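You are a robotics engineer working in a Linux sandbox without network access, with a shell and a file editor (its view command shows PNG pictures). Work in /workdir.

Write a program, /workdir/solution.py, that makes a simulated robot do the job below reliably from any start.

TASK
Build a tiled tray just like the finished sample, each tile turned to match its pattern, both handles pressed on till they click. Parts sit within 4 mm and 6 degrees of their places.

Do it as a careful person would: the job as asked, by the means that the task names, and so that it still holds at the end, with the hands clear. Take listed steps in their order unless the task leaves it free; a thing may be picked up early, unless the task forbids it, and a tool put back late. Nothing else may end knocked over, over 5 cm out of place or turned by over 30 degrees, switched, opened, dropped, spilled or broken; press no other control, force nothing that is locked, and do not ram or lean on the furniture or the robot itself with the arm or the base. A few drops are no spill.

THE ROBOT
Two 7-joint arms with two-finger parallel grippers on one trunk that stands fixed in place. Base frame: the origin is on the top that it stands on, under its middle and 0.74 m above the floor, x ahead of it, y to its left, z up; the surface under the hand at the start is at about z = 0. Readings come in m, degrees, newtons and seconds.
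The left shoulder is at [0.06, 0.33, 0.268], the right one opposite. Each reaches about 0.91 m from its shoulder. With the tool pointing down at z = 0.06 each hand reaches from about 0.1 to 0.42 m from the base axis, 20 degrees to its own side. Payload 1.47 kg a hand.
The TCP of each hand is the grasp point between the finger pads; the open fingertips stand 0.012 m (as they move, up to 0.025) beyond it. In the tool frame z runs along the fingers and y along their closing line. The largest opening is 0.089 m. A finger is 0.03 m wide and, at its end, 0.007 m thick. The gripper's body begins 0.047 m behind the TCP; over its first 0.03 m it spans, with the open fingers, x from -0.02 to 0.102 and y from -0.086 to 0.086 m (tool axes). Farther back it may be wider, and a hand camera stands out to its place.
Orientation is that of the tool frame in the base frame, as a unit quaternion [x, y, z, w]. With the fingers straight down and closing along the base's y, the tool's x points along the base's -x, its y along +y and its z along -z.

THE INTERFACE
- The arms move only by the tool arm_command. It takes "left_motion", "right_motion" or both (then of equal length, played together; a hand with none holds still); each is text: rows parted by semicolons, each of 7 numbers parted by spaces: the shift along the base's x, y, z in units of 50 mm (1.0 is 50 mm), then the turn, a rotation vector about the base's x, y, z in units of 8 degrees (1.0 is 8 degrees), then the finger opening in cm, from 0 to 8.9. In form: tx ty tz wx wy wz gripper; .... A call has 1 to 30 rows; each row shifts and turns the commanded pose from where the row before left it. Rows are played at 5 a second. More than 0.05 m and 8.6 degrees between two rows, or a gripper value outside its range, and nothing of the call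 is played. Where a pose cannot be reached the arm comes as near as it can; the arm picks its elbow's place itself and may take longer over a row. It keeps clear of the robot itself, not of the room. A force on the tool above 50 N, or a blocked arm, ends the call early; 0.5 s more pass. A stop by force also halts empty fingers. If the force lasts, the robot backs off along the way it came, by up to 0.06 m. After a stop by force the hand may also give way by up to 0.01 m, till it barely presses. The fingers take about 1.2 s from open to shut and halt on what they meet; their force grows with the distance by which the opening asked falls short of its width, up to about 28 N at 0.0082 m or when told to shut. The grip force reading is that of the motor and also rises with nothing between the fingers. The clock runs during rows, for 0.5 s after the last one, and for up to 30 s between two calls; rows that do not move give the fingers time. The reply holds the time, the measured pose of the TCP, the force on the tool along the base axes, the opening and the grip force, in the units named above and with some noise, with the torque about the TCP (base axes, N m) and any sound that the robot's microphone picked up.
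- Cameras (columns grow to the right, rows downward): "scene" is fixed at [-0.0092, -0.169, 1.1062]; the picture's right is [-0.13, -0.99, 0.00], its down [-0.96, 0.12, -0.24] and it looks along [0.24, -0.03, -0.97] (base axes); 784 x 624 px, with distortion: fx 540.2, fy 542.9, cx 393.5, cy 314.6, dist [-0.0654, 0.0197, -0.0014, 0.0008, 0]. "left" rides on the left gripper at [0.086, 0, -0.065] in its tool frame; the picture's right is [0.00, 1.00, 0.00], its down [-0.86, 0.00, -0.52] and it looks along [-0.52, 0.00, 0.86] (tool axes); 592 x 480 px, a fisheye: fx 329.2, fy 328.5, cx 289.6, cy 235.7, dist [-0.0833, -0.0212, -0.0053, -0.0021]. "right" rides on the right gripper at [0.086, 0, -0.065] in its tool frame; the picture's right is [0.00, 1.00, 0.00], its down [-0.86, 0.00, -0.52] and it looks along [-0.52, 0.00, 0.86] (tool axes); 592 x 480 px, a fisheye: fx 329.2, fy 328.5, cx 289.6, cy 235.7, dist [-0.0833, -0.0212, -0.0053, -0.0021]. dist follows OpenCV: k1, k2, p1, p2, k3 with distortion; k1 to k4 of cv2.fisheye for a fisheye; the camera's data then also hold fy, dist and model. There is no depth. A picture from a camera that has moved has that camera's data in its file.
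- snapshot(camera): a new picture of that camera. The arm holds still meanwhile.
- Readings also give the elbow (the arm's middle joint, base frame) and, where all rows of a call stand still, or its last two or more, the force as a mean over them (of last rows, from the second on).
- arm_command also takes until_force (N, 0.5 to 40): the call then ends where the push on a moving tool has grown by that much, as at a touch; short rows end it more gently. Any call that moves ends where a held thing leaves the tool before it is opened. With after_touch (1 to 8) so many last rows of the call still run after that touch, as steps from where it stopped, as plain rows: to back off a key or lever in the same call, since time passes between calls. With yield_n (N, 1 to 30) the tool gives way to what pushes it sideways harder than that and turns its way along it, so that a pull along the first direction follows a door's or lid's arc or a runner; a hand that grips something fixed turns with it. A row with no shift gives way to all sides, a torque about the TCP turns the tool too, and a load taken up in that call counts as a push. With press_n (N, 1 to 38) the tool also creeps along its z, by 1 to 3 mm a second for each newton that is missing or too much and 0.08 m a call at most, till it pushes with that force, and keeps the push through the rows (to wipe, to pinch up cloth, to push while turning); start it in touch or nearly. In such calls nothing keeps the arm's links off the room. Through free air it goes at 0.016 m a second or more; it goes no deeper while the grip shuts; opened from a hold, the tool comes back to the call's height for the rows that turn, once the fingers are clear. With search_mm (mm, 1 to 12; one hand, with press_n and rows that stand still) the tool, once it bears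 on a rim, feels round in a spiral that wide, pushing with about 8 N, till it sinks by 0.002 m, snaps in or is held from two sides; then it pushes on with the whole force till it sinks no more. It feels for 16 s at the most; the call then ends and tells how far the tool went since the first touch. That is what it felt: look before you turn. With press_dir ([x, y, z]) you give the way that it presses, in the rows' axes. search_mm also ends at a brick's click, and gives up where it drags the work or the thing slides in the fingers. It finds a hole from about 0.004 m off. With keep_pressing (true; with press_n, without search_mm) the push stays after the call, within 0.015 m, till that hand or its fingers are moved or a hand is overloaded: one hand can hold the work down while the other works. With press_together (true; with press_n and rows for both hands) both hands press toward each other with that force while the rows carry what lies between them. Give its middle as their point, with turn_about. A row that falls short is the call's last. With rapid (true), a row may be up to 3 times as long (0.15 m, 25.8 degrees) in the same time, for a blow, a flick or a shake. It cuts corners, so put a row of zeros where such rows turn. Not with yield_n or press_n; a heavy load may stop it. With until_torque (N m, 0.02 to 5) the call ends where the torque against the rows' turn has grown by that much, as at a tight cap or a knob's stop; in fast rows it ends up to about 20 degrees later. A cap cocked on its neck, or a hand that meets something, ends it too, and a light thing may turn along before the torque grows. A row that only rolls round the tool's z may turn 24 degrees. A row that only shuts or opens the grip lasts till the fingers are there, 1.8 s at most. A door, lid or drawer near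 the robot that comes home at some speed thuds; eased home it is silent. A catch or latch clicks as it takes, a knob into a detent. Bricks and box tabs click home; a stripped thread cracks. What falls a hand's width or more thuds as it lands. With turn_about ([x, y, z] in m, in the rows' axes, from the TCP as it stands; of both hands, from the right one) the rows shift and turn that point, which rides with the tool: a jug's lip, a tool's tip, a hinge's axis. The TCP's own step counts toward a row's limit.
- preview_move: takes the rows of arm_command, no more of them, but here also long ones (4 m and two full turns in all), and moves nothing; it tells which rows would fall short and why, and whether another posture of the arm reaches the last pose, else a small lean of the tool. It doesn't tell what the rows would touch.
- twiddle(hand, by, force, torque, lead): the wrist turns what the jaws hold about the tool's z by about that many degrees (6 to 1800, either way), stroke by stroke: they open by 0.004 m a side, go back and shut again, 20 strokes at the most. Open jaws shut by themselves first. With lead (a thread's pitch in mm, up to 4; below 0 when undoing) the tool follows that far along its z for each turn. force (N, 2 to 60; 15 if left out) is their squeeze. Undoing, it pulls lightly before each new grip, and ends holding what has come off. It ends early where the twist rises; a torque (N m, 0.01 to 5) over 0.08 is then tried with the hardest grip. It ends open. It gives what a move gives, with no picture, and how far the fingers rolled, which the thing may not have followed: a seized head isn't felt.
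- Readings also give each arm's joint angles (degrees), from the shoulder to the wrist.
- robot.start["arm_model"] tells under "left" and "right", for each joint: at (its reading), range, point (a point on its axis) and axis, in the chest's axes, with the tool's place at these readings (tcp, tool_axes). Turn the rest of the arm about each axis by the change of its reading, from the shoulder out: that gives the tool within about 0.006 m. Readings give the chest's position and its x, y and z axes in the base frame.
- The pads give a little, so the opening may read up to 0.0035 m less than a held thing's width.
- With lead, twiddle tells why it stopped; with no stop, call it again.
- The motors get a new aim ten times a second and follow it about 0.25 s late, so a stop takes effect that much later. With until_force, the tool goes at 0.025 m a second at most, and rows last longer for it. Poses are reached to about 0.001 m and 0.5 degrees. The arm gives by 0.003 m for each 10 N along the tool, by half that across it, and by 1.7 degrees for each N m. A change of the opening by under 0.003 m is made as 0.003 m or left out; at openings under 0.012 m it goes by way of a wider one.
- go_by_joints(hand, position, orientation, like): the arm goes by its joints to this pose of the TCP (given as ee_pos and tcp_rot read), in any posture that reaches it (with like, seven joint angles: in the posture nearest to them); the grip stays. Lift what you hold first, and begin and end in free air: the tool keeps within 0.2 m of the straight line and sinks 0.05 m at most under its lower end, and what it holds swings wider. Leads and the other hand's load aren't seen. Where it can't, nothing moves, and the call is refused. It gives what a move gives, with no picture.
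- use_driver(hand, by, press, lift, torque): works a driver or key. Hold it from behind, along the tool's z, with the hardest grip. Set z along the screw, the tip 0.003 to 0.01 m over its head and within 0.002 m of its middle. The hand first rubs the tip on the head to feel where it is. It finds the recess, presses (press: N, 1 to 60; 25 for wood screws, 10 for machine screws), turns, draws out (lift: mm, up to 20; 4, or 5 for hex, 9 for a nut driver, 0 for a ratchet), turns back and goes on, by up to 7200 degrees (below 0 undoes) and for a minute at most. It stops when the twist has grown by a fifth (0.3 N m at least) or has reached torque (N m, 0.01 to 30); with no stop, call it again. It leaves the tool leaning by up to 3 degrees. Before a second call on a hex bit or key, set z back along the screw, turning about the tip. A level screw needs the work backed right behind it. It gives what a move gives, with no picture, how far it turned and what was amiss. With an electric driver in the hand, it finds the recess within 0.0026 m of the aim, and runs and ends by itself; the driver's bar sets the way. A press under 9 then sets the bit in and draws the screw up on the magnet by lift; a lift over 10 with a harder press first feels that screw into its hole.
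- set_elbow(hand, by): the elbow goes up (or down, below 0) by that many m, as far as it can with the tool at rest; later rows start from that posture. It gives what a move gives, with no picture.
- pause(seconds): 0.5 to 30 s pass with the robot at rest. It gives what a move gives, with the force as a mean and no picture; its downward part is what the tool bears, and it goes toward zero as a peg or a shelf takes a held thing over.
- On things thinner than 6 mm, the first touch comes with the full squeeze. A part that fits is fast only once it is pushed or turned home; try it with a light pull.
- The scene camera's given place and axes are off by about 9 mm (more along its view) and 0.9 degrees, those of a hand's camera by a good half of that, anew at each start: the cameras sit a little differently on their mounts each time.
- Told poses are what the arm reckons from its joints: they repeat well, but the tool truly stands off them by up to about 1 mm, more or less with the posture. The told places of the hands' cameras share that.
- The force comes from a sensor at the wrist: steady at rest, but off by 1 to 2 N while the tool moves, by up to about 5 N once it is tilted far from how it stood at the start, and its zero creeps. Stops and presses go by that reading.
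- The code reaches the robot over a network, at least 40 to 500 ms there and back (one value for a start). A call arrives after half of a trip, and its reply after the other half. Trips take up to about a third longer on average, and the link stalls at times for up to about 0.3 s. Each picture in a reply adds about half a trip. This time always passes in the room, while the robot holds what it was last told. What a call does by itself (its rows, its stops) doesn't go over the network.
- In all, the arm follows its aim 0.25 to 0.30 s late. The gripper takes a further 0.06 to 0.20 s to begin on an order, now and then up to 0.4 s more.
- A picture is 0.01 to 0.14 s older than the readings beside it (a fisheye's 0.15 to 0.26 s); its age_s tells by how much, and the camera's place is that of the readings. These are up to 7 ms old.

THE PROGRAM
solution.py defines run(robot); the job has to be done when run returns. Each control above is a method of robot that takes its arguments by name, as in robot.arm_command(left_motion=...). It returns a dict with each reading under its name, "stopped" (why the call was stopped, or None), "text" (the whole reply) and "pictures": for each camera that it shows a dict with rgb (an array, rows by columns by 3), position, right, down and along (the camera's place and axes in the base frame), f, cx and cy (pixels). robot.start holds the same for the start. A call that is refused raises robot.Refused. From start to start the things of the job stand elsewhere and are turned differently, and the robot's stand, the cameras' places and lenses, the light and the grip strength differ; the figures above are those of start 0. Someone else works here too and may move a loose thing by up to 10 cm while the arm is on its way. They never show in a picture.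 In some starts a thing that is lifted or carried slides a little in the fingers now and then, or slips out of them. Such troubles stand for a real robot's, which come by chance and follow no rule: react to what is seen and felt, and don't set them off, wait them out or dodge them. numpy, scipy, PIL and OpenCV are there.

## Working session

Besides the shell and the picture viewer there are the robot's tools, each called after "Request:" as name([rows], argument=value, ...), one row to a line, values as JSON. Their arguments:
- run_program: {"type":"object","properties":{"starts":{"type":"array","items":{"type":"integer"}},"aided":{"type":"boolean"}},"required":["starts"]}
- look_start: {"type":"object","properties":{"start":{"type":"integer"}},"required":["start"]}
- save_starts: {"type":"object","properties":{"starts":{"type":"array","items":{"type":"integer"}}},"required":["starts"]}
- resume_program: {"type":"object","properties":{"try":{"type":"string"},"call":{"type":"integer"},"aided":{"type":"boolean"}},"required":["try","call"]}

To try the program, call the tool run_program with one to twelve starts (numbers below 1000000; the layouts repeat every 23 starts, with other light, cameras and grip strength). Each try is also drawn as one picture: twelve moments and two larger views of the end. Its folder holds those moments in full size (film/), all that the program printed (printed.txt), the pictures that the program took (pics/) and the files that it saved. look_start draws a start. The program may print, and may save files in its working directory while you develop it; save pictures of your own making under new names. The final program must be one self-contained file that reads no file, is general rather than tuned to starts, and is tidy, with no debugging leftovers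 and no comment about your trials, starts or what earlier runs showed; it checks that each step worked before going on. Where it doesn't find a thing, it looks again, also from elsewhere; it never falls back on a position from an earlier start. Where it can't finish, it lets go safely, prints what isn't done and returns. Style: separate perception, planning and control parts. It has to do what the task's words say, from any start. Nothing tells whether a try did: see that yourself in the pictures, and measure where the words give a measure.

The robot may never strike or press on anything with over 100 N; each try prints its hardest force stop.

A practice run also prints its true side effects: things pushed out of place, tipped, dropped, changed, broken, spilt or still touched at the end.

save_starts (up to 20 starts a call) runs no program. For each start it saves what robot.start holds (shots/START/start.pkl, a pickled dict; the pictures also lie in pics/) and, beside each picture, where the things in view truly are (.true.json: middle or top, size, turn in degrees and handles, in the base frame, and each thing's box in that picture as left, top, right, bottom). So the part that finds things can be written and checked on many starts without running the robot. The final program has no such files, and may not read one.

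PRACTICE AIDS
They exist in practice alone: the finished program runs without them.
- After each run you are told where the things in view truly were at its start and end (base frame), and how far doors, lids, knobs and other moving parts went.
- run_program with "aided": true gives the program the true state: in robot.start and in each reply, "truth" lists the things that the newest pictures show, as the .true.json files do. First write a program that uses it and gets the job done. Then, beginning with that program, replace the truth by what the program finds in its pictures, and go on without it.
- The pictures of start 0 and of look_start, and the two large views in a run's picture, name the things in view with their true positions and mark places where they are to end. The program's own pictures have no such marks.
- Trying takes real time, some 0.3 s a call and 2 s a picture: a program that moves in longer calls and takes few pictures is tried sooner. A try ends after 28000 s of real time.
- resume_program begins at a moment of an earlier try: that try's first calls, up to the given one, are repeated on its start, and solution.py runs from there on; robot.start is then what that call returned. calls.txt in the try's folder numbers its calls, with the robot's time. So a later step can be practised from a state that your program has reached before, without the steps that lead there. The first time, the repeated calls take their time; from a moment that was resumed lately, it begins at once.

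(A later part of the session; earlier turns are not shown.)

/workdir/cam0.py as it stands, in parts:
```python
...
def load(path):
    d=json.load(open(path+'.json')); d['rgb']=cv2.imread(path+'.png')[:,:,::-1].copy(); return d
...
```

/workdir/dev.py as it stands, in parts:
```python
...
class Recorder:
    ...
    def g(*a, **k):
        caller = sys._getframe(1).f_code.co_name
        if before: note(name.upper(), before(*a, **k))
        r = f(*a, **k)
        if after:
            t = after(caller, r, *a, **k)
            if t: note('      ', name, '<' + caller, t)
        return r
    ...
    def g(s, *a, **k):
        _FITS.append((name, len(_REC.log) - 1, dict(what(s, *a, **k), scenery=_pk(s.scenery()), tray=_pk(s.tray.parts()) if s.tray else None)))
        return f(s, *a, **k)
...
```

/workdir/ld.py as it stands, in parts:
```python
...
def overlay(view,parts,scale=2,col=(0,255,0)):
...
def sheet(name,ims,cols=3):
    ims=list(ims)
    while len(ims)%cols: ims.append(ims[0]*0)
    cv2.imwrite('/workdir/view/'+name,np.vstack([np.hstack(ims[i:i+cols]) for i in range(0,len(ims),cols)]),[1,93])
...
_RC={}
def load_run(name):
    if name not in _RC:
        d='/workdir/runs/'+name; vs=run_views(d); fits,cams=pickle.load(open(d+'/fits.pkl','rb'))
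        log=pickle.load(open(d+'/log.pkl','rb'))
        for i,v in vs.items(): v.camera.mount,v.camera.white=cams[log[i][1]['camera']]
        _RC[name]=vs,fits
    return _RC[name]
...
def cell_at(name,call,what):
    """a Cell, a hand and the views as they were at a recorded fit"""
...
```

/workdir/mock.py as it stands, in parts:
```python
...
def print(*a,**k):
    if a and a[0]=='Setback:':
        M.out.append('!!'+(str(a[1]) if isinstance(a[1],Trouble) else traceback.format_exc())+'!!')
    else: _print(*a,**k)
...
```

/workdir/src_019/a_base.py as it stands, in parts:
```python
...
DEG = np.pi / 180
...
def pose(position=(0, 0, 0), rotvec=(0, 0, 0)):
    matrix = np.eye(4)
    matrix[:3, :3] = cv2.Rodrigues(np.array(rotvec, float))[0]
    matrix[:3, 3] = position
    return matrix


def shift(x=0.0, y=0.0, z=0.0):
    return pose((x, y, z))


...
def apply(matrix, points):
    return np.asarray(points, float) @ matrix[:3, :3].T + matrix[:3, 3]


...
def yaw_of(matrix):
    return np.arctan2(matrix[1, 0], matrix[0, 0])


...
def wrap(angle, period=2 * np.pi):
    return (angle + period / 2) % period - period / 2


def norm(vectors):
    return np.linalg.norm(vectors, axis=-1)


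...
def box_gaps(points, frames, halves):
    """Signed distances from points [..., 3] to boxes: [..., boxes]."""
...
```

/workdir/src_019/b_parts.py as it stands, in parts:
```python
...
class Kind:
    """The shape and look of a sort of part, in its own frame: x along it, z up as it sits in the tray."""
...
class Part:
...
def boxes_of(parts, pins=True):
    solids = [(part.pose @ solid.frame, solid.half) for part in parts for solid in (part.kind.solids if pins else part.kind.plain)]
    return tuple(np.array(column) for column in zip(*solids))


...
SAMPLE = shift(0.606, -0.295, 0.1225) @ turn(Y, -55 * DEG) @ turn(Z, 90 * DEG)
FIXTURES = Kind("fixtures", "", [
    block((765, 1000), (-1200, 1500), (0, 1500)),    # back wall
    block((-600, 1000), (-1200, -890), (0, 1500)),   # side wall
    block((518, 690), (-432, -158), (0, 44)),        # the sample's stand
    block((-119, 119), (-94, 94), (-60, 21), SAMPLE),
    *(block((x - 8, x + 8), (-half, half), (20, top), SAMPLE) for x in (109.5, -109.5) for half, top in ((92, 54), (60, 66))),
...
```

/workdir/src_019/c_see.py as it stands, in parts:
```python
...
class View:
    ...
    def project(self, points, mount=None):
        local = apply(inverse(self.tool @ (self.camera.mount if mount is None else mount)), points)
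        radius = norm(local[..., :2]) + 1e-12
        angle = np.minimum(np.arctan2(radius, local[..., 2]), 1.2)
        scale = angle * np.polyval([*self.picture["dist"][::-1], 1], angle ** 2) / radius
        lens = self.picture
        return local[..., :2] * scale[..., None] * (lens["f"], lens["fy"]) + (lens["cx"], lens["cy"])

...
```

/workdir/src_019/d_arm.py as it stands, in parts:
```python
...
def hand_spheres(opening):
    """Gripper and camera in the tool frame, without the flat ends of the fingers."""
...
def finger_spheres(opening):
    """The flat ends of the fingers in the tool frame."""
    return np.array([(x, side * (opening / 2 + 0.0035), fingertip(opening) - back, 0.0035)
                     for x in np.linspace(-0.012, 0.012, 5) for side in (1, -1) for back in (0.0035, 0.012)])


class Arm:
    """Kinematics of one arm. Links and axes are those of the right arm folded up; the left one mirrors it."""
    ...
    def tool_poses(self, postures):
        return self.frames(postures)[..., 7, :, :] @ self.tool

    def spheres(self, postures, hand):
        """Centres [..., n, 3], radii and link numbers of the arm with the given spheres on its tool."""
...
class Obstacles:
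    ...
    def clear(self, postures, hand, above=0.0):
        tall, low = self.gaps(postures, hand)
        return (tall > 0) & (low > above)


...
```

```bash
cd /workdir; cat > t81.py <<'E'
exec(open('/workdir/ld.py').read())
name='019_start28'; log=pickle.load(open(f'runs/{name}/log.pkl','rb'))
print(log[131][1]); print(log[131][2]['text'][-900:])
st=pickle.load(open('/workdir/shots/5/start.pkl','rb')); arm=Arm('right',st['arm_model']['right'])
q0=np.array(log[130][2]['right_joint angles'])*DEG; q1=np.array(log[131][1]['like'])*DEG; qs=np.array(log[131][2]['right_joint angles'])*DEG
fx=[Part(FIXTURES,shift(y=.048))]; bx=boxes_of(fx)
hand=np.vstack([hand_spheres(.062),finger_spheres(.062)])
print(q0/DEG,q1/DEG,qs/DEG, (qs-q0)/(q1-q0))
for s in np.linspace(0,1,21):
    q=q0+s*(q1-q0); c,r,l=arm.spheres(q,hand); g=box_gaps(c,*bx)-r[:,None]; i,j=np.unravel_index(g.argmin(),g.shape)
    print('%.2f'%s,arm.tool_poses(q)[:3,3]*1000,'gap %.1f'%(g.min()*1000),l[i],j,c[i]*1000)
E
python t81.py
```

```text
{'hand': 'right', 'position': [0.5106882902106709, -0.27772348112307355, 0.3029245792558629], 'like': [-4.5762576098578975, -5.0, 11.159578084931134, 110.0, 0.0, 74.99999999999999, 111.05000000000001], 'orientation': [-0.6121340340494341, 0.7907086128208933, -0.006788913041203848, -0.005071945282035298]}
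ee_pos: [0.1621, 0.6119, 0.3]
left_tcp_rot: [0.174, 0.985, 0.002, -0.001]
left_contact_force: [-0.2, 0.0, -0.1]
left_torque: [0.01, -0.01, 0.0]
left_gripper_width: 0.0887
left_gripper_force: 0.0
left_joint angles: [-69.2, -35.6, -0.6, 136.8, -0.6, 78.7, 90.5]
left_elbow: [0.014, 0.211, 0.5371]
right_ee_pos: [0.5657, -0.371, 0.2506]
right_tcp_rot: [-0.579, 0.816, -0.005, 0.004]
right_contact_force: [-0.7, -2.2, -1.9]
right_torque: [-0.07, 0.13, -0.07]
right_gripper_width: 0.0648
right_gripper_force: 0.1
right_joint angles: [-12.4, 5.8, 8.2, 106.4, -1.0, 67.0, 105.4]
right_elbow: [0.141, -0.3398, 0.5542]
chest position: [0.0, -0.0, 0.2679]
chest axes: [[1.0, 0.0, 0.0], [0.0, 1.0, 0.0], [0.0, 0.0, 1.0]]
stops so far: 1, the hardest at 124 N
stopped (right hand): the force on the tool passed its limit at 124 N (the readings are from after the stop); the commanded pose is now the measured one
[-30.5  33.7   0.5  94.1  -0.1  52.4  90.1] [ -4.58  -5.    11.16 110.     0.    75.   111.05] [-12.4   5.8   8.2 106.4  -1.   67.  105.4] [ 0.7   0.72  0.72  0.77 -9.    0.65  0.73]
0.00 [ 579.07 -629.98   86.7 ] gap 114.6 7 1 [ 534.99 -706.43  156.39]
0.05 [ 584.48 -611.18   99.95] gap 113.5 7 0 [ 631.48 -638.07  141.65]
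0.10 [ 588.91 -592.19  113.02] gap 108.8 7 0 [ 636.16 -618.63  154.73]
0.15 [ 592.36 -573.07  125.91] gap 105.1 7 0 [ 639.88 -599.03  167.6 ]
0.20 [ 594.81 -553.87  138.58] gap 102.4 7 0 [ 642.62 -579.32  180.27]
0.25 [ 596.27 -534.65  151.04] gap 100.6 7 0 [ 644.38 -559.54  192.71]
0.30 [ 596.75 -515.45  163.26] gap 99.8 7 0 [ 645.17 -539.76  204.91]
0.35 [ 596.25 -496.34  175.24] gap 96.1 7 7 [ 547.   -474.64  217.36]
0.40 [ 594.79 -477.37  186.95] gap 82.3 7 7 [ 545.24 -456.39  229.08]
0.45 [ 592.38 -458.59  198.38] gap 65.5 7 7 [ 565.51 -433.52  181.24]
0.50 [ 589.04 -440.04  209.53] gap 48.4 7 7 [ 561.81 -415.37  192.38]
0.55 [ 584.79 -421.79  220.38] gap 35.2 7 7 [ 557.21 -397.52  203.21]
0.60 [ 579.67 -403.87  230.91] gap 31.0 7 7 [ 551.73 -380.03  213.72]
0.65 [ 573.68 -386.33  241.13] gap 18.5 7 6 [ 610.24 -386.54  223.59]
0.70 [ 566.87 -369.23  251.01] gap 9.1 7 6 [ 603.42 -368.97  233.45]
0.75 [ 559.27 -352.59  260.56] gap 20.0 7 6 [ 595.8  -351.88  242.98]
0.80 [ 550.91 -336.46  269.75] gap 34.4 7 6 [ 585.61 -341.04  252.11]
0.85 [ 541.83 -320.87  278.59] gap 50.2 7 6 [ 573.12 -336.55  260.94]
0.90 [ 532.08 -305.87  287.07] gap 64.8 7 7 [ 561.91 -326.99  269.53]
0.95 [ 521.68 -291.47  295.18] gap 81.1 7 7 [ 551.8  -312.31  277.78]
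1.00 [ 510.69 -277.72  302.92] gap 98.3 7 7 [ 541.09 -298.28  285.67]
```

```bash
cd /workdir; cat > t82.py <<'E'
exec(open('/workdir/ld.py').read())
ims=[]
for name in sys.argv[1:]:
    vs,fits=load_run(name); calls=[c for n,c,f in fits if n=='take_stock']
    c,h,views=cell_at(name,calls[0],'take_stock'); fx=c.fixtures[0]; top=apply(fx.pose@SAMPLE,(0,0,.03))
    cand=[v for i,v in vs.items() if i<calls[0]+400]
    def sc(v):
        u=v.project(top); return norm(u-(290,200))+300*norm(v.eye-top)
    cand.sort(key=sc); best=[cand[0]]+[next(v for v in cand if abs(wrap(yaw_of(v.tool)-yaw_of(cand[0].tool)))>.7)]
    k=Kind('f','',FIXTURES.solids[2:8])
    for v in best:
        im=overlay(v,[Part(k,fx.pose)],1.25); im=np.clip(im*1.5,0,255).astype(np.uint8); ims.append(im)
    _RC.clear()
sheet('a.jpg',ims,2)
E
timeout 500 python t82.py 019_start28 019_start47
```

```text
(no output)
```

View /workdir/view/a.jpg

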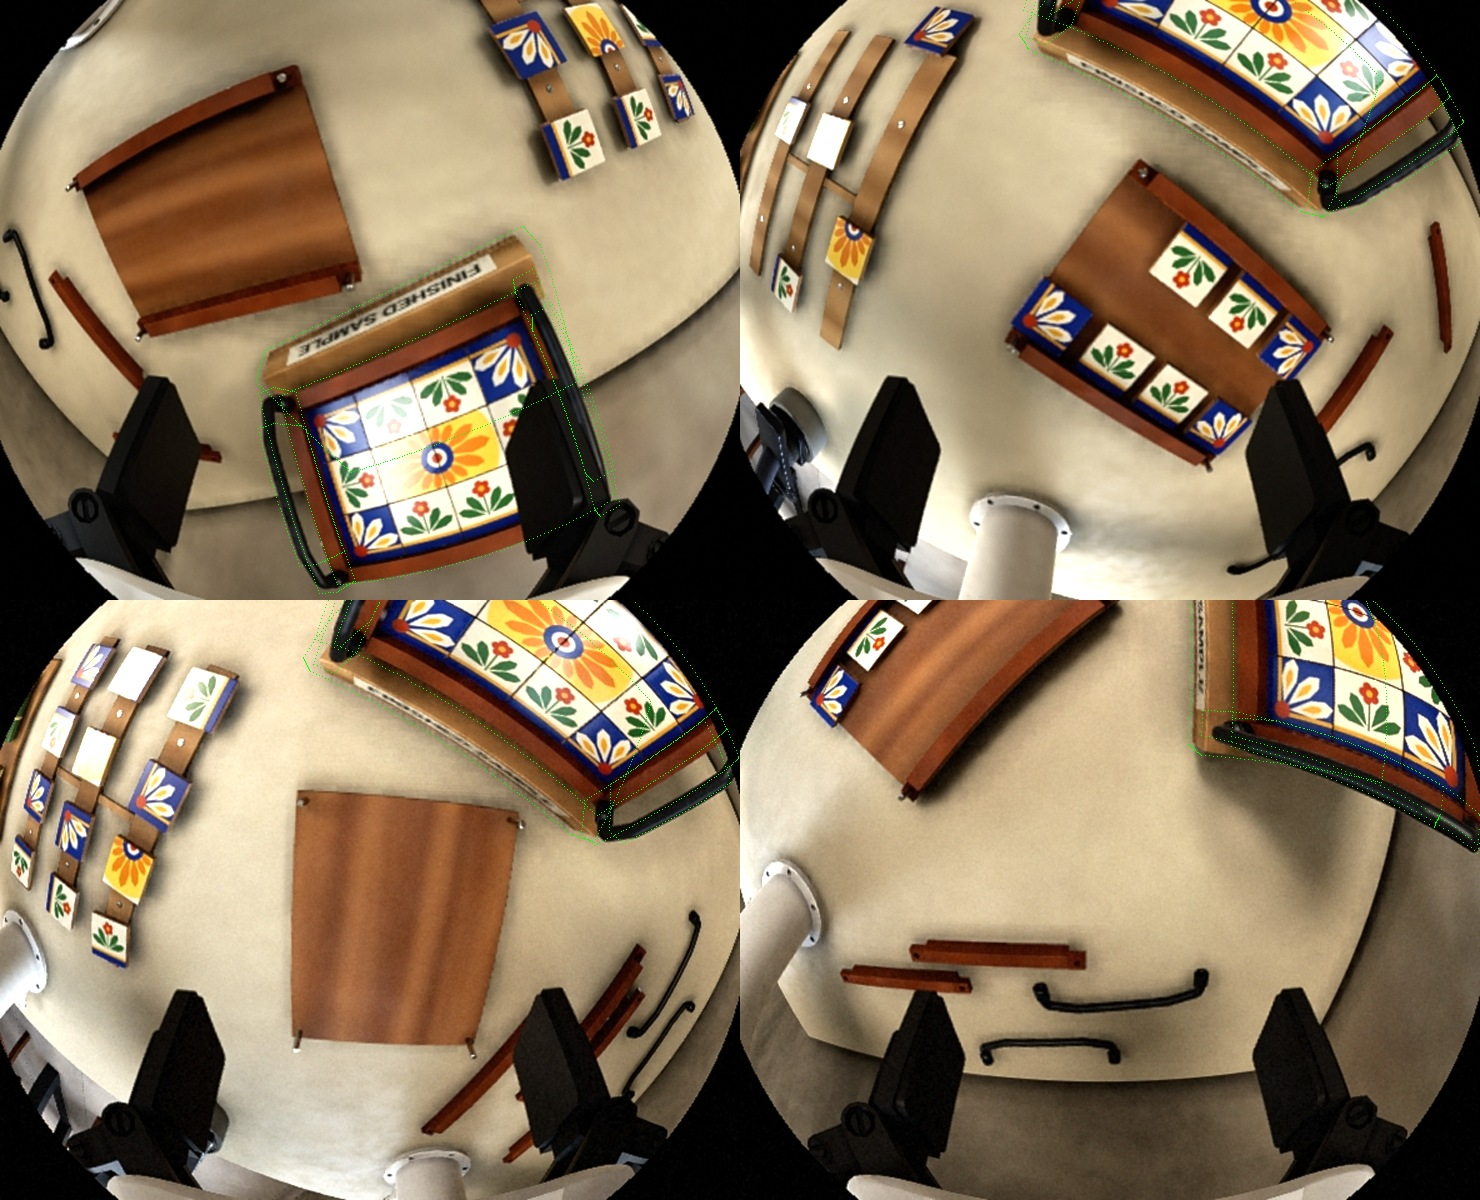

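```bash
cd /workdir; ls; wc -l src/*.py
```

```text
__pycache__
build.sh
cal4.pkl
cam0.py
cams.pkl
dev.py
e1.py
e2.py
e3.py
edit.py
exp1.py
exp2.py
held
hl.py
k0.py
k1.py
k2.py
lay.py
ld.py
mkworld.py
mock.py
mont.py
montage.py
newtile.py
o1.txt
o2.txt
pics
pins.py
pp.pkl
proto.py
replay.py
runs
sample.pkl
shots
sol_016.py
sol_018.py
sol_019.py
solution.py
src
src_008
src_009
src_014
src_016
src_018
src_019
start0
t1.py
t10.py
t11.py
t12.py
t13.py
t14.py
t15.py
t16.py
t17.py
t18.py
t19.py
t2.py
t20.py
t21.py
t22.py
t23.py
t24.py
t25.py
t26.py
t27.py
t28.py
t29.py
t29b.py
t3.py
t30.py
t31.py
t32.py
t33.py
t34.py
t35.py
t36.py
t37.py
t38.py
t39.py
t4.py
t40.py
t41.py
t42.py
t43.py
t44.py
t45.py
t46.py
t47.py
t48.py
t49.py
t5.py
t50.py
t51.py
t52.py
t53.py
t54.py
t55.py
t56.py
t57.py
t58.py
t59.py
t6.py
t60.py
t61.py
t62.py
t63.py
t64.py
t65.py
t66.py
t67.py
t68.py
t69.py
t7.py
t70.py
t71.py
t72.py
t73.py
t74.py
t75.py
t76.py
t77.py
t78.py
t79.py
t8.py
t80.py
t81.py
t82.py
tb.sh
trf.sh
view
worlds.pkl
x1.py
x2.py
x3.py
x4.py
x5.py
x6.py
x7.py
xlib.py
   194 src/a_base.py
   133 src/b_parts.py
   237 src/c_see.py
   247 src/c_shape.py
   285 src/d_arm.py
   350 src/e_plan.py
   142 src/f_hand.py
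   260 src/g_cell.py
   524 src/h_build.py
  2372 total
```

```bash
cd /workdir; cat src/a_base.py src/b_parts.py src/d_arm.py
```

```text
"""Builds the tiled tray: long rails, twelve tiles, short rails, two handles.

The file has five parts: geometry, what is known of the parts, perception, planning and control.
Lengths are in metres and angles in radians unless a name says otherwise. Poses are 4 x 4 matrices.
"""
import functools
import itertools
import re

import cv2
import numpy as np
from numpy.linalg import inv as inverse
from scipy.optimize import least_squares
from scipy.sparse.csgraph import dijkstra
from scipy.spatial.transform import Rotation

# ======================================================================================
# Geometry
# ======================================================================================

MM = 0.001
DEG = np.pi / 180
X, Y, Z = np.eye(3)


def pose(position=(0, 0, 0), rotvec=(0, 0, 0)):
    matrix = np.eye(4)
    matrix[:3, :3] = cv2.Rodrigues(np.array(rotvec, float))[0]
    matrix[:3, 3] = position
    return matrix


def shift(x=0.0, y=0.0, z=0.0):
    return pose((x, y, z))


def turn(axis, angle):
    return pose(rotvec=axis * angle)


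def flat_pose(x, y, z, yaw):
    return pose((x, y, z), (0, 0, yaw))


def apply(matrix, points):
    return np.asarray(points, float) @ matrix[:3, :3].T + matrix[:3, 3]


def rotvec_of(matrix):
    return Rotation.from_matrix(matrix[:3, :3]).as_rotvec()


def yaw_of(matrix):
    return np.arctan2(matrix[1, 0], matrix[0, 0])


def tilt_of(matrix):
    return np.arccos(np.clip(matrix[2, 2], -1, 1))


def wrap(angle, period=2 * np.pi):
    return (angle + period / 2) % period - period / 2


def norm(vectors):
    return np.linalg.norm(vectors, axis=-1)


def unit(vectors):
    return vectors / np.maximum(norm(vectors), 1e-12)[..., None]


def gap_between(a, b):
    """Distance and angle from pose a to pose b."""
    return norm(a[:3, 3] - b[:3, 3]), norm(rotvec_of(inverse(a) @ b))


def blend(a, b, share):
    """The pose that lies that share of the straight way from a to b."""
    result = pose(rotvec=share * rotvec_of(b @ inverse(a))) @ a
    result[:3, 3] = a[:3, 3] + share * (b[:3, 3] - a[:3, 3])
    return result


def tool_pose(position, yaw, pitch=0.0):
    """Tool pointing down with its camera facing along yaw; pitch turns the camera's gaze downward."""
    return pose(position, (0, 0, yaw)) @ turn(Y, pitch + np.pi)


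def grid(xs, ys, z=0.0):
    return np.stack(np.broadcast_arrays(np.asarray(xs)[:, None], np.asarray(ys)[None, :], z), -1)


def rotations(axis, angles):
    cross = np.cross(np.eye(3), axis)
    angles = np.asarray(angles)[..., None, None]
    return np.eye(3) + np.sin(angles) * cross + (1 - np.cos(angles)) * cross @ cross


def rotate(matrices, vectors):
    return (matrices @ np.asarray(vectors)[..., None])[..., 0]


def unrotate(matrices, vectors):
    return rotate(np.swapaxes(matrices, -1, -2), vectors)


def dot(a, b):
    return np.sum(a * b, -1)


def angle_about(axis, a, b):
    """The turn about an axis that takes a toward b."""
    return np.arctan2(dot(axis, np.cross(a, b)), dot(a, b) - dot(a, axis) * dot(b, axis))


def angles_giving(axis, a, b, product):
    """Both turns of a about an axis after which its dot product with b is as asked (nan if none)."""
    along = dot(a, axis) * dot(b, axis)
    with np.errstate(invalid="ignore", divide="ignore"):
        spread = np.arccos((product - along) / (norm(np.cross(axis, a)) * norm(np.cross(axis, b))))
    return angle_about(axis, a, b) + spread, angle_about(axis, a, b) - spread


def beads(radius, *corners, step=0.04):
    """Spheres (x, y, z, radius) strung along a polyline."""
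    corners = np.array(corners, float)
    lines = [np.linspace(a, b, int(norm(b - a) / step) + 1, endpoint=False) for a, b in zip(corners, corners[1:])]
    centres = np.vstack(lines + [corners[-1:]])
    return np.c_[centres, np.full(len(centres), radius)]


def moved_spheres(matrix, spheres):
    return np.c_[apply(matrix, spheres[:, :3]), spheres[:, 3]]


class Solid:
    """A convex prism: a counter-clockwise outline in the xy plane of a frame, drawn out along its z."""

    def __init__(self, frame, outline, length):
        outline = np.array(outline, float)
        count = len(outline)
        low, high = (apply(frame, np.c_[outline, np.full(count, z)]) for z in (-length / 2, length / 2))
        this, after = np.arange(count), np.roll(np.arange(count), -1)
        self.frame, self.half = frame, np.append(abs(outline).max(0), length / 2)
        self.corners = np.vstack([low, high])
        self.normals = np.vstack([unit(np.cross(low[after] - low, frame[:3, 2])), -frame[:3, 2], frame[:3, 2]])
        self.offsets = dot(self.normals, np.vstack([low, low[:1], high[:1]]))
        self.edges = np.stack([np.vstack([low[after], low, high]), np.vstack([high[after], low[after], high[after]])], 1)
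        self.faces = np.c_[np.tile(this, 3), np.r_[after, np.full(count, count), np.full(count, count + 1)]]

    def outline(self, eye):
        """The edges that bound the solid as seen from an eye, and the outward normals of their planes of sight."""
        facing = self.normals @ eye > self.offsets
        edges = self.edges[facing[self.faces[:, 0]] != facing[self.faces[:, 1]]]
        outward = unit(np.cross(edges[:, 0] - eye, edges[:, 1] - eye))
        return edges, outward * np.sign(outward @ (eye - self.frame[:3, 3]))[:, None]

    def overlaps(self, eye, points):
        """Whether the lines of sight through points meet the solid."""
        return ((points - eye) @ self.outline(eye)[1].T < 0).all(-1)

    def hides(self, eye, points):
        facing = self.normals @ eye > self.offsets
        behind = (points @ self.normals[facing].T < self.offsets[facing] - 0.3 * MM).all(-1)
        return behind & self.overlaps(eye, points) & facing.any()


def block(xs, ys, zs, frame=np.eye(4)):
    """A box from its extents in mm."""
    centre, size = np.mean([xs, ys, zs], 1) * MM, np.ptp([xs, ys, zs], axis=1) * MM
    return Solid(frame @ shift(*centre), np.array([(1, 1), (-1, 1), (-1, -1), (1, -1)]) * size[:2] / 2, size[2])


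def circle(x, y, radius, count=16):
    angles = np.arange(count) * 2 * np.pi / count
    return np.c_[x + radius * np.cos(angles), y + radius * np.sin(angles)]


def rod(a, b, diameter):
    """A round bar between two points with the same y, in mm."""
    a, b = np.array(a) * MM, np.array(b) * MM
    frame = pose((a + b) / 2, Y * np.arctan2(b[0] - a[0], b[2] - a[2]))
    return Solid(frame, circle(0, 0, 1.01 * diameter * MM / 2), norm(b - a))


def box_gaps(points, frames, halves):
    """Signed distances from points [..., 3] to boxes: [..., boxes]."""
    axes = frames[:, :3, :3]
    local = (points @ axes.transpose(1, 0, 2).reshape(3, -1)).reshape(*points.shape[:-1], -1, 3)
    beyond = abs(local - unrotate(axes, frames[:, :3, 3])) - halves
    return norm(np.maximum(beyond, 0)) + np.minimum(beyond.max(-1), 0)


# ======================================================================================
# The parts, the finished tray, the gripper and the bench
# ======================================================================================

BLUE, GOLD, WHITE, RED = (.04, .12, .62), (.92, .66, .14), (.92, .92, .88), (.78, .16, .08)
GREEN, ORANGE, YELLOW = (.13, .42, .17), (.88, .45, .08), (.95, .80, .22)


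def petal(x, y, degrees, start, end, half_width):
    outline = [(start + (end - start) * s, half_width * w)
               for s, w in ((0, 0), (.53, 1), (.84, .85), (1, 0), (.84, -.85), (.53, -1))]
    return np.array(outline) @ rotations(Z, degrees * DEG)[:2, :2].T + (x, y)


def stripe(x0, x1, y0=-30, y1=30):
    return np.array([(x0, y0), (x1, y0), (x1, y1), (x0, y1)], float)


def corner_pattern():
    shapes = [(BLUE, stripe(-30, 30)), (GOLD, stripe(13.4, 16.5, -30, 16.5)), (GOLD, stripe(-30, 16.5, 13.4, 16.5))]
    for degrees in (192.75, 225, 257.25):
        shapes += [(WHITE, petal(13, 13, degrees, 5.4, 39, 5.8)), (GOLD, petal(13, 13, degrees, 14.9, 30.8, 2.5))]
    return shapes + [(RED, circle(12.5, 12.5, 6, 48))]


def border_pattern():
    shapes = [(WHITE, stripe(-30, 30)), (GOLD, stripe(13.3, 30)), (BLUE, stripe(16.55, 30)),
              (GREEN, stripe(-11, 9.9, -.42, .42))]
    shapes += [(GREEN, petal(9.9, 0, 180 + degrees, 3.4, 24.75, 3.75)) for degrees in (-66, -33, 33, 66)]
    shapes += [(RED, circle(-14.05 + y, -x, 2.87, 48)) for x, y in circle(0, 0, 4.48, 5)]
    return shapes + [(GOLD, circle(-14.05, 0, 2.47, 48))]


def flower_pattern():
    shapes = [(WHITE, stripe(-30, 30)), (YELLOW, circle(25.2, 0, 49, 96)), (ORANGE, petal(25.2, 0, 180, 8.4, 44.2, 5.3))]
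    for degrees, length, half_width in ((25, 38, 4.7), (50, 28.9, 3.8), (75, 25.9, 3.6)):
        shapes += [(ORANGE, petal(25.2, 0, 180 + side * degrees, 8.4, length, half_width)) for side in (1, -1)]
    return shapes + [(colour, circle(25.2, 0, radius, 48)) for colour, radius in ((BLUE, 13), (WHITE, 7.8), (RED, 4.1))]


def painted(shapes):
    """A tile's face at two pixels a millimetre, indexed [x, y]."""
    face = np.zeros((500, 500, 3), np.float32)
    for colour, outline in shapes:
        cv2.fillPoly(face, [np.round(((outline[:, ::-1] + 25) * 10 - 0.5) * 16).astype(np.int32)], colour, shift=4)
    return cv2.resize(face, (100, 100), interpolation=cv2.INTER_AREA)


class Kind:
    """The shape and look of a sort of part, in its own frame: x along it, z up as it sits in the tray."""

    def __init__(self, name, colour, plain, shiny=(), face=None):
        self.name, self.colour, self.face = name, colour, face
        self.plain, self.solids = plain, [*plain, *shiny]
        self.corners = np.vstack([solid.corners for solid in self.solids])
        self.length, self.width, self.height = np.ptp(self.corners, axis=0)


class Part:
    def __init__(self, kind, placement):
        self.kind, self.pose = kind, placement

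    def corners(self):
        return apply(self.pose, self.kind.corners)

    def resting(self, height=0.0):
        """The same part with its lowest point at a height."""
        return Part(self.kind, shift(z=height - self.corners()[:, 2].min()) @ self.pose)


def boxes_of(parts, pins=True):
    solids = [(part.pose @ solid.frame, solid.half) for part in parts for solid in (part.kind.solids if pins else part.kind.plain)]
    return tuple(np.array(column) for column in zip(*solids))


def rail_kind(name, length, tongue):
    end = length / 2
    return Kind(name, "dark wood", [block((17 - end, end - 17), (-8, 8), (-10, 10)), block((-end, end), (-8, 8), tongue)])


def handle_kind():
    solids = [rod((-53, 0, 0), (53, 0, 0), 10.5)]
    for side in (1, -1):
        solids += [rod((side * x0, 0, -z0), (side * x1, 0, -z1), diameter) for x0, z0, x1, z1, diameter in (
            (51.7, -0.2, 80.6, 8.8, 10.5), (78.5, 7.5, 85, 14, 10.5), (84.5, 12, 84.5, 25, 10.5), (84.5, 24, 84.5, 40, 16))]
    return Kind("handle", "black", solids)


TILE_BLOCK = block((-25, 25), (-25, 25), (-9, 0))
CORNER, BORDER, FLOWER = TILES = [Kind(name, "glaze", [TILE_BLOCK], face=painted(shapes)) for name, shapes in (
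    ("corner tile", corner_pattern()), ("border tile", border_pattern()), ("flower tile", flower_pattern()))]
LONG_RAIL, SHORT_RAIL = RAILS = rail_kind("long rail", 235, (-10, 0)), rail_kind("short rail", 185, (0, 10))
HANDLE = handle_kind()
PIN_PLACES = [(x, y) for x in (109.5, -109.5) for y in (84.5, -84.5)]
PIN_TOP = 31 * MM
BOARD = Kind("tray bottom", "light wood", [block((-117.5, 117.5), (-92.5, 92.5), (-8, 0))],
             [rod((x, y, 0), (x, y, PIN_TOP / MM), 5) for x, y in PIN_PLACES])
TILE_ON_RACK = 17 * MM


def fingertip(opening):
    """How far the fingertips stand beyond the TCP: the fingers swing on links."""
    return np.sqrt(0.055 ** 2 - (opening / 2 - 0.009) ** 2) - 0.0293


def gripper_kind(opening):
    """The gripper in the tool frame, a little enlarged: what it hides from its camera."""
    tip, half = fingertip(opening) / MM, opening / 2 / MM
    solids = [block((-30, 44), (-46, 46), (-150, -41))]
    for side in (1, -1):
        solids += [block((-17, 17), side * np.array([half - 1.5, half + out]), (tip - back, tip - front))
                   for out, front, back in ((10, -2, 20), (14, 12, 45), (26, 34, 60), (44, 48, 90))]
    return Kind("gripper", "black", solids)


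# The bench, in a frame under the middle of the tile rack's width.
RACK_X = 0.33
BENCH_TOP = np.array([(-0.1, -0.865), (0.74, 0.17)])
RACK = Kind("rack", "light wood", [block((168, 490), (y - 16, y + 16), (0, 8)) for y in (-86, 0, 86)]
            + [block((325, 334), (-86, 86), (0, 8))])
SAMPLE = shift(0.606, -0.295, 0.1225) @ turn(Y, -55 * DEG) @ turn(Z, 90 * DEG)
FIXTURES = Kind("fixtures", "", [
    block((765, 1000), (-1200, 1500), (0, 1500)),    # back wall
    block((-600, 1000), (-1200, -890), (0, 1500)),   # side wall
    block((518, 690), (-432, -158), (0, 44)),        # the sample's stand
    block((-119, 119), (-94, 94), (-60, 21), SAMPLE),
    *(block((x - 8, x + 8), (-half, half), (20, top), SAMPLE) for x in (109.5, -109.5) for half, top in ((92, 54), (60, 66))),
    block((160, 480), (180, 500), (0, 55)),          # a board with food
    block((100, 750), (500, 1500), (0, 170)),        # a pot and more beside it
    block((560, 750), (380, 1500), (0, 300))])       # a sign
PEDESTALS = Kind("arm bases and mast", "", [rod((x, y, 0), (x, y, height), diameter) for x, y, height, diameter in (
    (60, 330, 330, 100), (60, -330, 330, 100), (0, 0, 110, 100))])

# ======================================================================================
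# Planning: the arms and the room they move in
# ======================================================================================

def hand_spheres(opening):
    """Gripper and camera in the tool frame, without the flat ends of the fingers."""
    tip, half = fingertip(opening), opening / 2
    parts = [beads(0.041, (0, 0, -0.15), (0, 0, -0.085)), beads(0.021, (0.045, 0, -0.105), (0.088, 0, -0.07))]
    for side in (1, -1):
        parts += [beads(0.02, (0, side * 0.04, -0.088), (0, side * (half + 0.023), tip - 0.063), step=0.02),
                  beads(0.016, (0, side * (half + 0.006), tip - 0.035))]
    return np.vstack(parts)


def finger_spheres(opening):
    """The flat ends of the fingers in the tool frame."""
    return np.array([(x, side * (opening / 2 + 0.0035), fingertip(opening) - back, 0.0035)
                     for x in np.linspace(-0.012, 0.012, 5) for side in (1, -1) for back in (0.0035, 0.012)])


class Arm:
    """Kinematics of one arm. Links and axes are those of the right arm folded up; the left one mirrors it."""

    FOLDED = np.array([0, 0, 0, np.pi, 0, 0, 0])
    POINTS = np.array([(0, 0, .268), (0, 0, .268), (0, 0, .561), (.0525, 0, .561), (.13, 0, .2185),
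                       (.13, 0, .2185), (.206, 0, .1215)])
    TOOL = pose((.206, 0, -.0285), X * np.pi)
    LINKS = (beads(.048, (0, 0, .05), (0, 0, .15)),
             beads(.048, (0, 0, .19), (0, 0, .268), (0, .04, .268)),
             beads(.047, (0, .085, .268), (0, .085, .375), (0, 0, .385), (0, 0, .44)),
             beads(.046, (0, 0, .48), (.0525, 0, .561), (.0525, -.04, .561)),
             beads(.045, (.0525, -.08, .561), (.13, -.08, .48), (.13, 0, .48), (.13, 0, .42)),
             np.vstack([beads(.042, (.13, 0, .385), (.13, -.01, .35)),
                        beads(.033, (.13, -.04, .335), (.13, -.07, .29), (.13, -.072, .2185))]),
             beads(.043, (.13, -.035, .2185), (.13, .04, .2185), (.206, 0, .2185), (.206, 0, .16)))
    LIMIT_MARGIN = 7 * DEG

    def __init__(self, side, model):
        self.side = side
        mirror = 1 if side == "right" else -1
        self.base = np.array([*model["point"][0][:2], 0.0])
        self.axes = np.array([Z * mirror, Y, Z * mirror, Y, -Z * mirror, Y, -Z * mirror])
        self.points = self.POINTS + self.base
        self.tool = shift(*self.base) @ self.TOOL
        self.links = [moved_spheres(shift(*self.base), link * [1, mirror, 1, 1]) for link in self.LINKS]
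        self.low, self.high = np.array(model["range"]).T * DEG + [[self.LIMIT_MARGIN], [-self.LIMIT_MARGIN]]
        self.high[3] += DEG                             # near the base the elbow has to fold nearly shut
        self.low[3], self.low[5] = 45 * DEG, 10 * DEG   # neither the elbow nor the wrist is ever straight

    def frames(self, postures):
        """How each link is moved from the folded arm: [..., 8, 4, 4]."""
        postures = np.asarray(postures) - self.FOLDED
        frames = [np.broadcast_to(np.eye(4), postures.shape[:-1] + (4, 4))]
        for joint, (axis, point) in enumerate(zip(self.axes, self.points)):
            step = frames[0].copy()
            step[..., :3, :3] = rotations(axis, postures[..., joint])
            step[..., :3, 3] = point - step[..., :3, :3] @ point
            frames.append(frames[-1] @ step)
        return np.stack(frames, -3)

    def tool_poses(self, postures):
        return self.frames(postures)[..., 7, :, :] @ self.tool

    def spheres(self, postures, hand):
        """Centres [..., n, 3], radii and link numbers of the arm with the given spheres on its tool."""
        links = self.links + [moved_spheres(self.tool, hand)]
        frames = self.frames(postures)
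        centres = [link[:, :3] @ np.swapaxes(frames[..., i, :3, :3], -1, -2) + frames[..., i, None, :3, 3]
                   for i, link in enumerate(links)]
        numbers = np.repeat(np.arange(8), [len(link) for link in links])
        return np.concatenate(centres, -2), np.vstack(links)[:, 3], numbers

    def postures(self, tool):
        """Postures within the joints' ranges that reach a pose, in closed form for a sweep of the last joint."""
        axes, shoulder, elbow, wrist = self.axes, self.points[0], self.points[3], self.points[4]
        roll = np.tile(np.linspace(self.low[6], self.high[6], 57), 4)
        first, second = np.repeat([[0, 0, 1, 1], [0, 1, 0, 1]], 57, axis=1)
        moved = tool @ inverse(self.tool)
        wrist_turn = moved[:3, :3] @ rotations(axes[6], -roll)
        centre = apply(moved, self.points[6]) + rotate(wrist_turn, wrist - self.points[6])
        fore, upper = wrist - elbow, shoulder - elbow
        bend = angles_giving(axes[3], fore, upper, (fore @ fore + upper @ upper - norm(centre - shoulder) ** 2) / 2)[1]
        from_fore = elbow - wrist + rotate(rotations(axes[3], -bend), upper)
        from_wrist = unrotate(wrist_turn, shoulder - centre)
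        twist = np.choose(first, angles_giving(axes[4], axes[5], from_fore, dot(axes[5], from_wrist)))
        nod = angle_about(axes[5], from_wrist, unrotate(rotations(axes[4], twist), from_fore))
        lower = rotations(axes[3], bend) @ rotations(axes[4], twist) @ rotations(axes[5], nod)
        upper_turn = wrist_turn @ np.swapaxes(lower, -1, -2)
        lean = np.choose(second, angles_giving(axes[1], axes[2], axes[0], rotate(upper_turn, axes[2]) @ axes[0]))
        swing = angle_about(axes[0], rotate(rotations(axes[1], lean), axes[2]), rotate(upper_turn, axes[2]))
        rest = np.swapaxes(rotations(axes[0], swing) @ rotations(axes[1], lean), -1, -2) @ upper_turn
        swivel = angle_about(axes[2], X, rotate(rest, X))
        found = wrap(np.c_[swing, lean, swivel, bend, twist, nod, roll]) + self.FOLDED
        return found[self.within_range(found)]

    def within_range(self, postures, slack=0.0):
        return ((postures >= self.low - slack - 1e-9) & (postures <= self.high + slack + 1e-9)).all(-1)

    def follow(self, postures, goal, steps=4):
        """Where postures drift when rows take the tool straight to a goal: [steps, n, 7]; nan if they fail."""
        start, trail = self.tool_poses(postures[0]), []
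        for share in np.arange(1, steps + 1) / steps:
            aim = blend(start, goal, share)
            for _ in range(2):
                frames = self.frames(postures)
                tools = frames[:, 7] @ self.tool
                axes = rotate(frames[:, :7, :3, :3], self.axes)
                points = rotate(frames[:, :7, :3, :3], self.points) + frames[:, :7, :3, 3]
                jacobian = np.concatenate([np.cross(axes, tools[:, None, :3, 3] - points), axes], -1)
                twist = np.cross(tools[:, :3, :3], aim[:3, :3], axis=-2).sum(-1) / 2
                error = np.c_[aim[:3, 3] - tools[:, :3, 3], twist]
                gram = np.swapaxes(jacobian, 1, 2) @ jacobian + 1e-5 * np.eye(6)
                postures = postures + rotate(jacobian, np.linalg.solve(gram, error[..., None])[..., 0])
            reached = norm(self.tool_poses(postures)[:, :3, 3] - aim[:3, 3]) < MM
            trail.append(np.where(reached[:, None], postures, np.nan))
        return np.array(trail)

    def awkwardness(self, postures):
        """Small for an upright elbow, an untwisted forearm and joints far from their stops."""
        elbow = self.frames(postures)[..., 3, :, :] @ np.append(self.points[3], 1)
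        room = np.minimum(postures - self.low, self.high - postures)
        return (0.5 * abs(postures[..., 2]) + 0.5 * abs(postures[..., 4]) + 0.15 * postures[..., 4] ** 2
                + 3 * (0.57 - elbow[..., 2]) + 2 * np.maximum(0.25 - room, 0).sum(-1))


MAST = np.vstack([beads(.05, (0, 0, .03), (0, 0, .05)), beads(.035, (.05, 0, .09), (-.08, 0, .09)),
                  beads(.022, (0, 0, .12), (-.2, 0, .8))])


def sphere_gaps(centres, radii, others, other_radii):
    """The least gap between two sets of spheres, for each leading index."""
    squares = (dot(centres, centres)[..., None] + dot(others, others)[..., None, :]
               - 2 * centres @ np.swapaxes(others, -1, -2))
    return (np.sqrt(np.maximum(squares, 0)) - radii[:, None] - other_radii).min((-1, -2))


def self_gaps(centres, radii, links):
    pairs = ((links <= 1, links >= 4), (links == 2, links >= 5), ((links == 3) | (links == 4), links == 7))
    gaps = [sphere_gaps(centres[..., a, :], radii[a], centres[..., b, :], radii[b]) for a, b in pairs]
    forearm = sphere_gaps(centres[..., links == 5, :], radii[links == 5], centres[..., links == 7, :], radii[links == 7])
    return np.min(gaps + [forearm + 0.01], 0)


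class Obstacles:
    """All that one arm has to keep clear of."""

    def __init__(self, arm, fixtures, parts, other_arm_spheres):
        self.arm, self.other = arm, other_arm_spheres
        self.fixtures = boxes_of(fixtures) if fixtures else None
        self.parts = boxes_of(parts) if parts else None

    def gaps(self, postures, hand):
        """For each posture, the room to spare toward tall things, and toward the bench and the parts on it."""
        centres, radii, links = self.arm.spheres(postures, hand)
        gap = self_gaps(centres, radii, links) - 0.015
        centres, radii = centres[..., links > 1, :], radii[links > 1]
        tall = [gap, sphere_gaps(centres, radii, MAST[:, :3], MAST[:, 3]) - 0.012,
                sphere_gaps(centres, radii, *self.other) - 0.025]
        if self.fixtures:
            tall.append((box_gaps(centres, *self.fixtures).min(-1) - radii).min(-1) - 0.003)
        low = centres[..., 2] - radii
        near = low < 0.1
        if self.parts and near.any():
            low[near] = np.minimum(low[near], box_gaps(centres[near], *self.parts).min(-1)
                                   - np.broadcast_to(radii, low.shape)[near])
        return np.min(tall, 0), low.min(-1)

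    def clear(self, postures, hand, above=0.0):
        tall, low = self.gaps(postures, hand)
        return (tall > 0) & (low > above)


class Reach:
    """A way to use an arm: the tool's poses from the first on, the posture for the first, and what it costs."""

    def __init__(self, poses, cost=0.0, **details):
        self.poses, self.cost, self.posture = poses, cost, None
        self.__dict__.update(details)


def travel(a, b):
    return norm((a - b) * (1, 1, .7, 1, .7, .5, .35))


def best_reach(obstacles, options, hand, start=None):
    """The cheapest option for which the arm has a posture that is clear all along; None if there is none."""
    arm = obstacles.arm
    postures = [arm.postures(option.poses[0]) for option in options]
    owners = np.repeat(np.arange(len(options)), [len(found) for found in postures])
    if not len(owners):
        return None
    postures = np.vstack(postures)
    costs = arm.awkwardness(postures) + np.array([option.cost for option in options])[owners]
    if start is not None:
        costs += 0.5 * travel(postures, start)
    best, order = None, np.argsort(costs)
    for batch in np.array_split(order, len(order) // 40 + 1):
        if best and costs[batch[0]] > best.cost:
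            break
        batch = batch[obstacles.clear(postures[batch], hand)]
        for owner in np.unique(owners[batch]):
            chosen = batch[owners[batch] == owner]
            trail = postures[chosen][None]
            for goal in options[owner].poses[1:]:
                alive = np.isfinite(trail[-1]).all(-1)
                chosen, trail = chosen[alive], trail[:, alive]
                if len(chosen):
                    trail = np.concatenate([trail, arm.follow(trail[-1], goal)])
            alive = arm.within_range(trail, 2 * DEG).all(0)
            if not alive.any():
                continue
            chosen, trail = chosen[alive], trail[:, alive]
            tall, low = (gap.min(0) for gap in obstacles.gaps(trail, hand))
            total = np.where((tall > 0) & (low > 0), costs[chosen] + 50 * np.maximum(0.025 - tall, 0), np.inf)
            if total.min() < (best.cost if best else np.inf):
                best = Reach(**{k: v for k, v in vars(options[owner]).items() if k != "cost"}, cost=total.min())
                best.posture = postures[chosen[total.argmin()]]
    return best


# Lean of the shoulder and bend of the elbow, in degrees, for stops on a way that is not straight.
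STOPOVERS = np.array([(-25, 110), (-5, 110), (15, 110), (-25, 140), (-5, 140), (-16, 155), (-25, 163)])


def plan_route(obstacles, start, goal, hand, refused, carrying):
    """Postures to pass on the way to a goal, each leg straight in the joints; None if no way is clear.

    Legs like those that the robot has refused are left out. A load is kept low, so that it has not far to fall.
    """
    arm = obstacles.arm
    ends = np.array([start, goal])
    tall_floor, low_floor = (min(want, gap.min() - 0.003) for want, gap in zip((0.007, 0.012), obstacles.gaps(ends, hand)))

    @functools.lru_cache(None)
    def leg_clear(i, j):
        if any(travel(nodes[i], a) + travel(nodes[j], b) < 0.45 for a, b in refused):
            return False
        postures = np.linspace(nodes[i], nodes[j], int(travel(nodes[i], nodes[j]) / 0.06) + 4)
        tall, low = obstacles.gaps(postures, hand)
        path = arm.tool_poses(postures)[:, :3, 3]
        bulge = norm(path - np.linspace(path[0], path[-1], len(path))).max()
        return (tall.min() > tall_floor and low.min() > low_floor and bulge < 0.18
                and path[:, 2].min() > min(path[0, 2], path[-1, 2]) - 0.035)

    nodes = [start, goal]
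    if leg_clear(0, 1):
        return [goal]
    stops = [arm.follow(end[None], shift(z=rise) @ arm.tool_poses(end))[-1, 0] for end in ends for rise in (0.04, 0.12, 0.22)]
    for share, (lean, bend) in itertools.product((0, .25, .5, .75, 1), STOPOVERS * DEG):
        swing, _, swivel, _, _, _, roll = (1 - share) * start + share * goal
        stops.append(np.array([swing + swivel, lean, 0, bend, 0, np.pi - lean - bend, roll]))
        stops.append(np.array([swing, lean, swivel, bend, 0, np.pi - lean - bend, roll]))
    stops = np.array(stops)
    stops = stops[arm.within_range(stops, 2 * DEG)]
    nodes += list(stops[obstacles.clear(stops, hand, 0.012)])
    heights = arm.tool_poses(np.array(nodes))[:, 2, 3]
    lengths = travel(np.array(nodes)[:, None], np.array(nodes)[None]) + 0.3 + 15 * carrying * np.maximum(heights - 0.09, 0)
    for _ in range(400):
        total, before = dijkstra(lengths, indices=0, return_predecessors=True)
        if total[1] > 100:
            return None
        path = [1]
        while path[0] != 0:
            path.insert(0, before[path[0]])
        blocked = next(((i, j) for i, j in zip(path, path[1:]) if not leg_clear(i, j)), None)
        if blocked is None:
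            return [nodes[i] for i in path[1:]]
        lengths[blocked] = 1000
    return None


def viewing_options(target, distance, unlike=None):
    """Tool poses from which the camera has a point in its clear field; costlier if turned like a given yaw."""
    options = []
    in_tool = apply(NOMINAL_MOUNT, np.array([0, -np.sin(12 * DEG), np.cos(12 * DEG)]) * distance)
    for yaw, pitch in itertools.product(np.arange(0, 360, 30) * DEG, (0, 15 * DEG, -15 * DEG)):
        tool = tool_pose((0, 0, 0), yaw, pitch)
        tool[:3, 3] = target - apply(tool, in_tool)
        cost = 0.0 if pitch >= 0 else 0.8
        if unlike is not None:
            cost += sum(3 * max(1 - abs(wrap(yaw - other)) / (75 * DEG), 0) for other in unlike)
        options.append(Reach([tool], cost, yaw=yaw))
    return options
```

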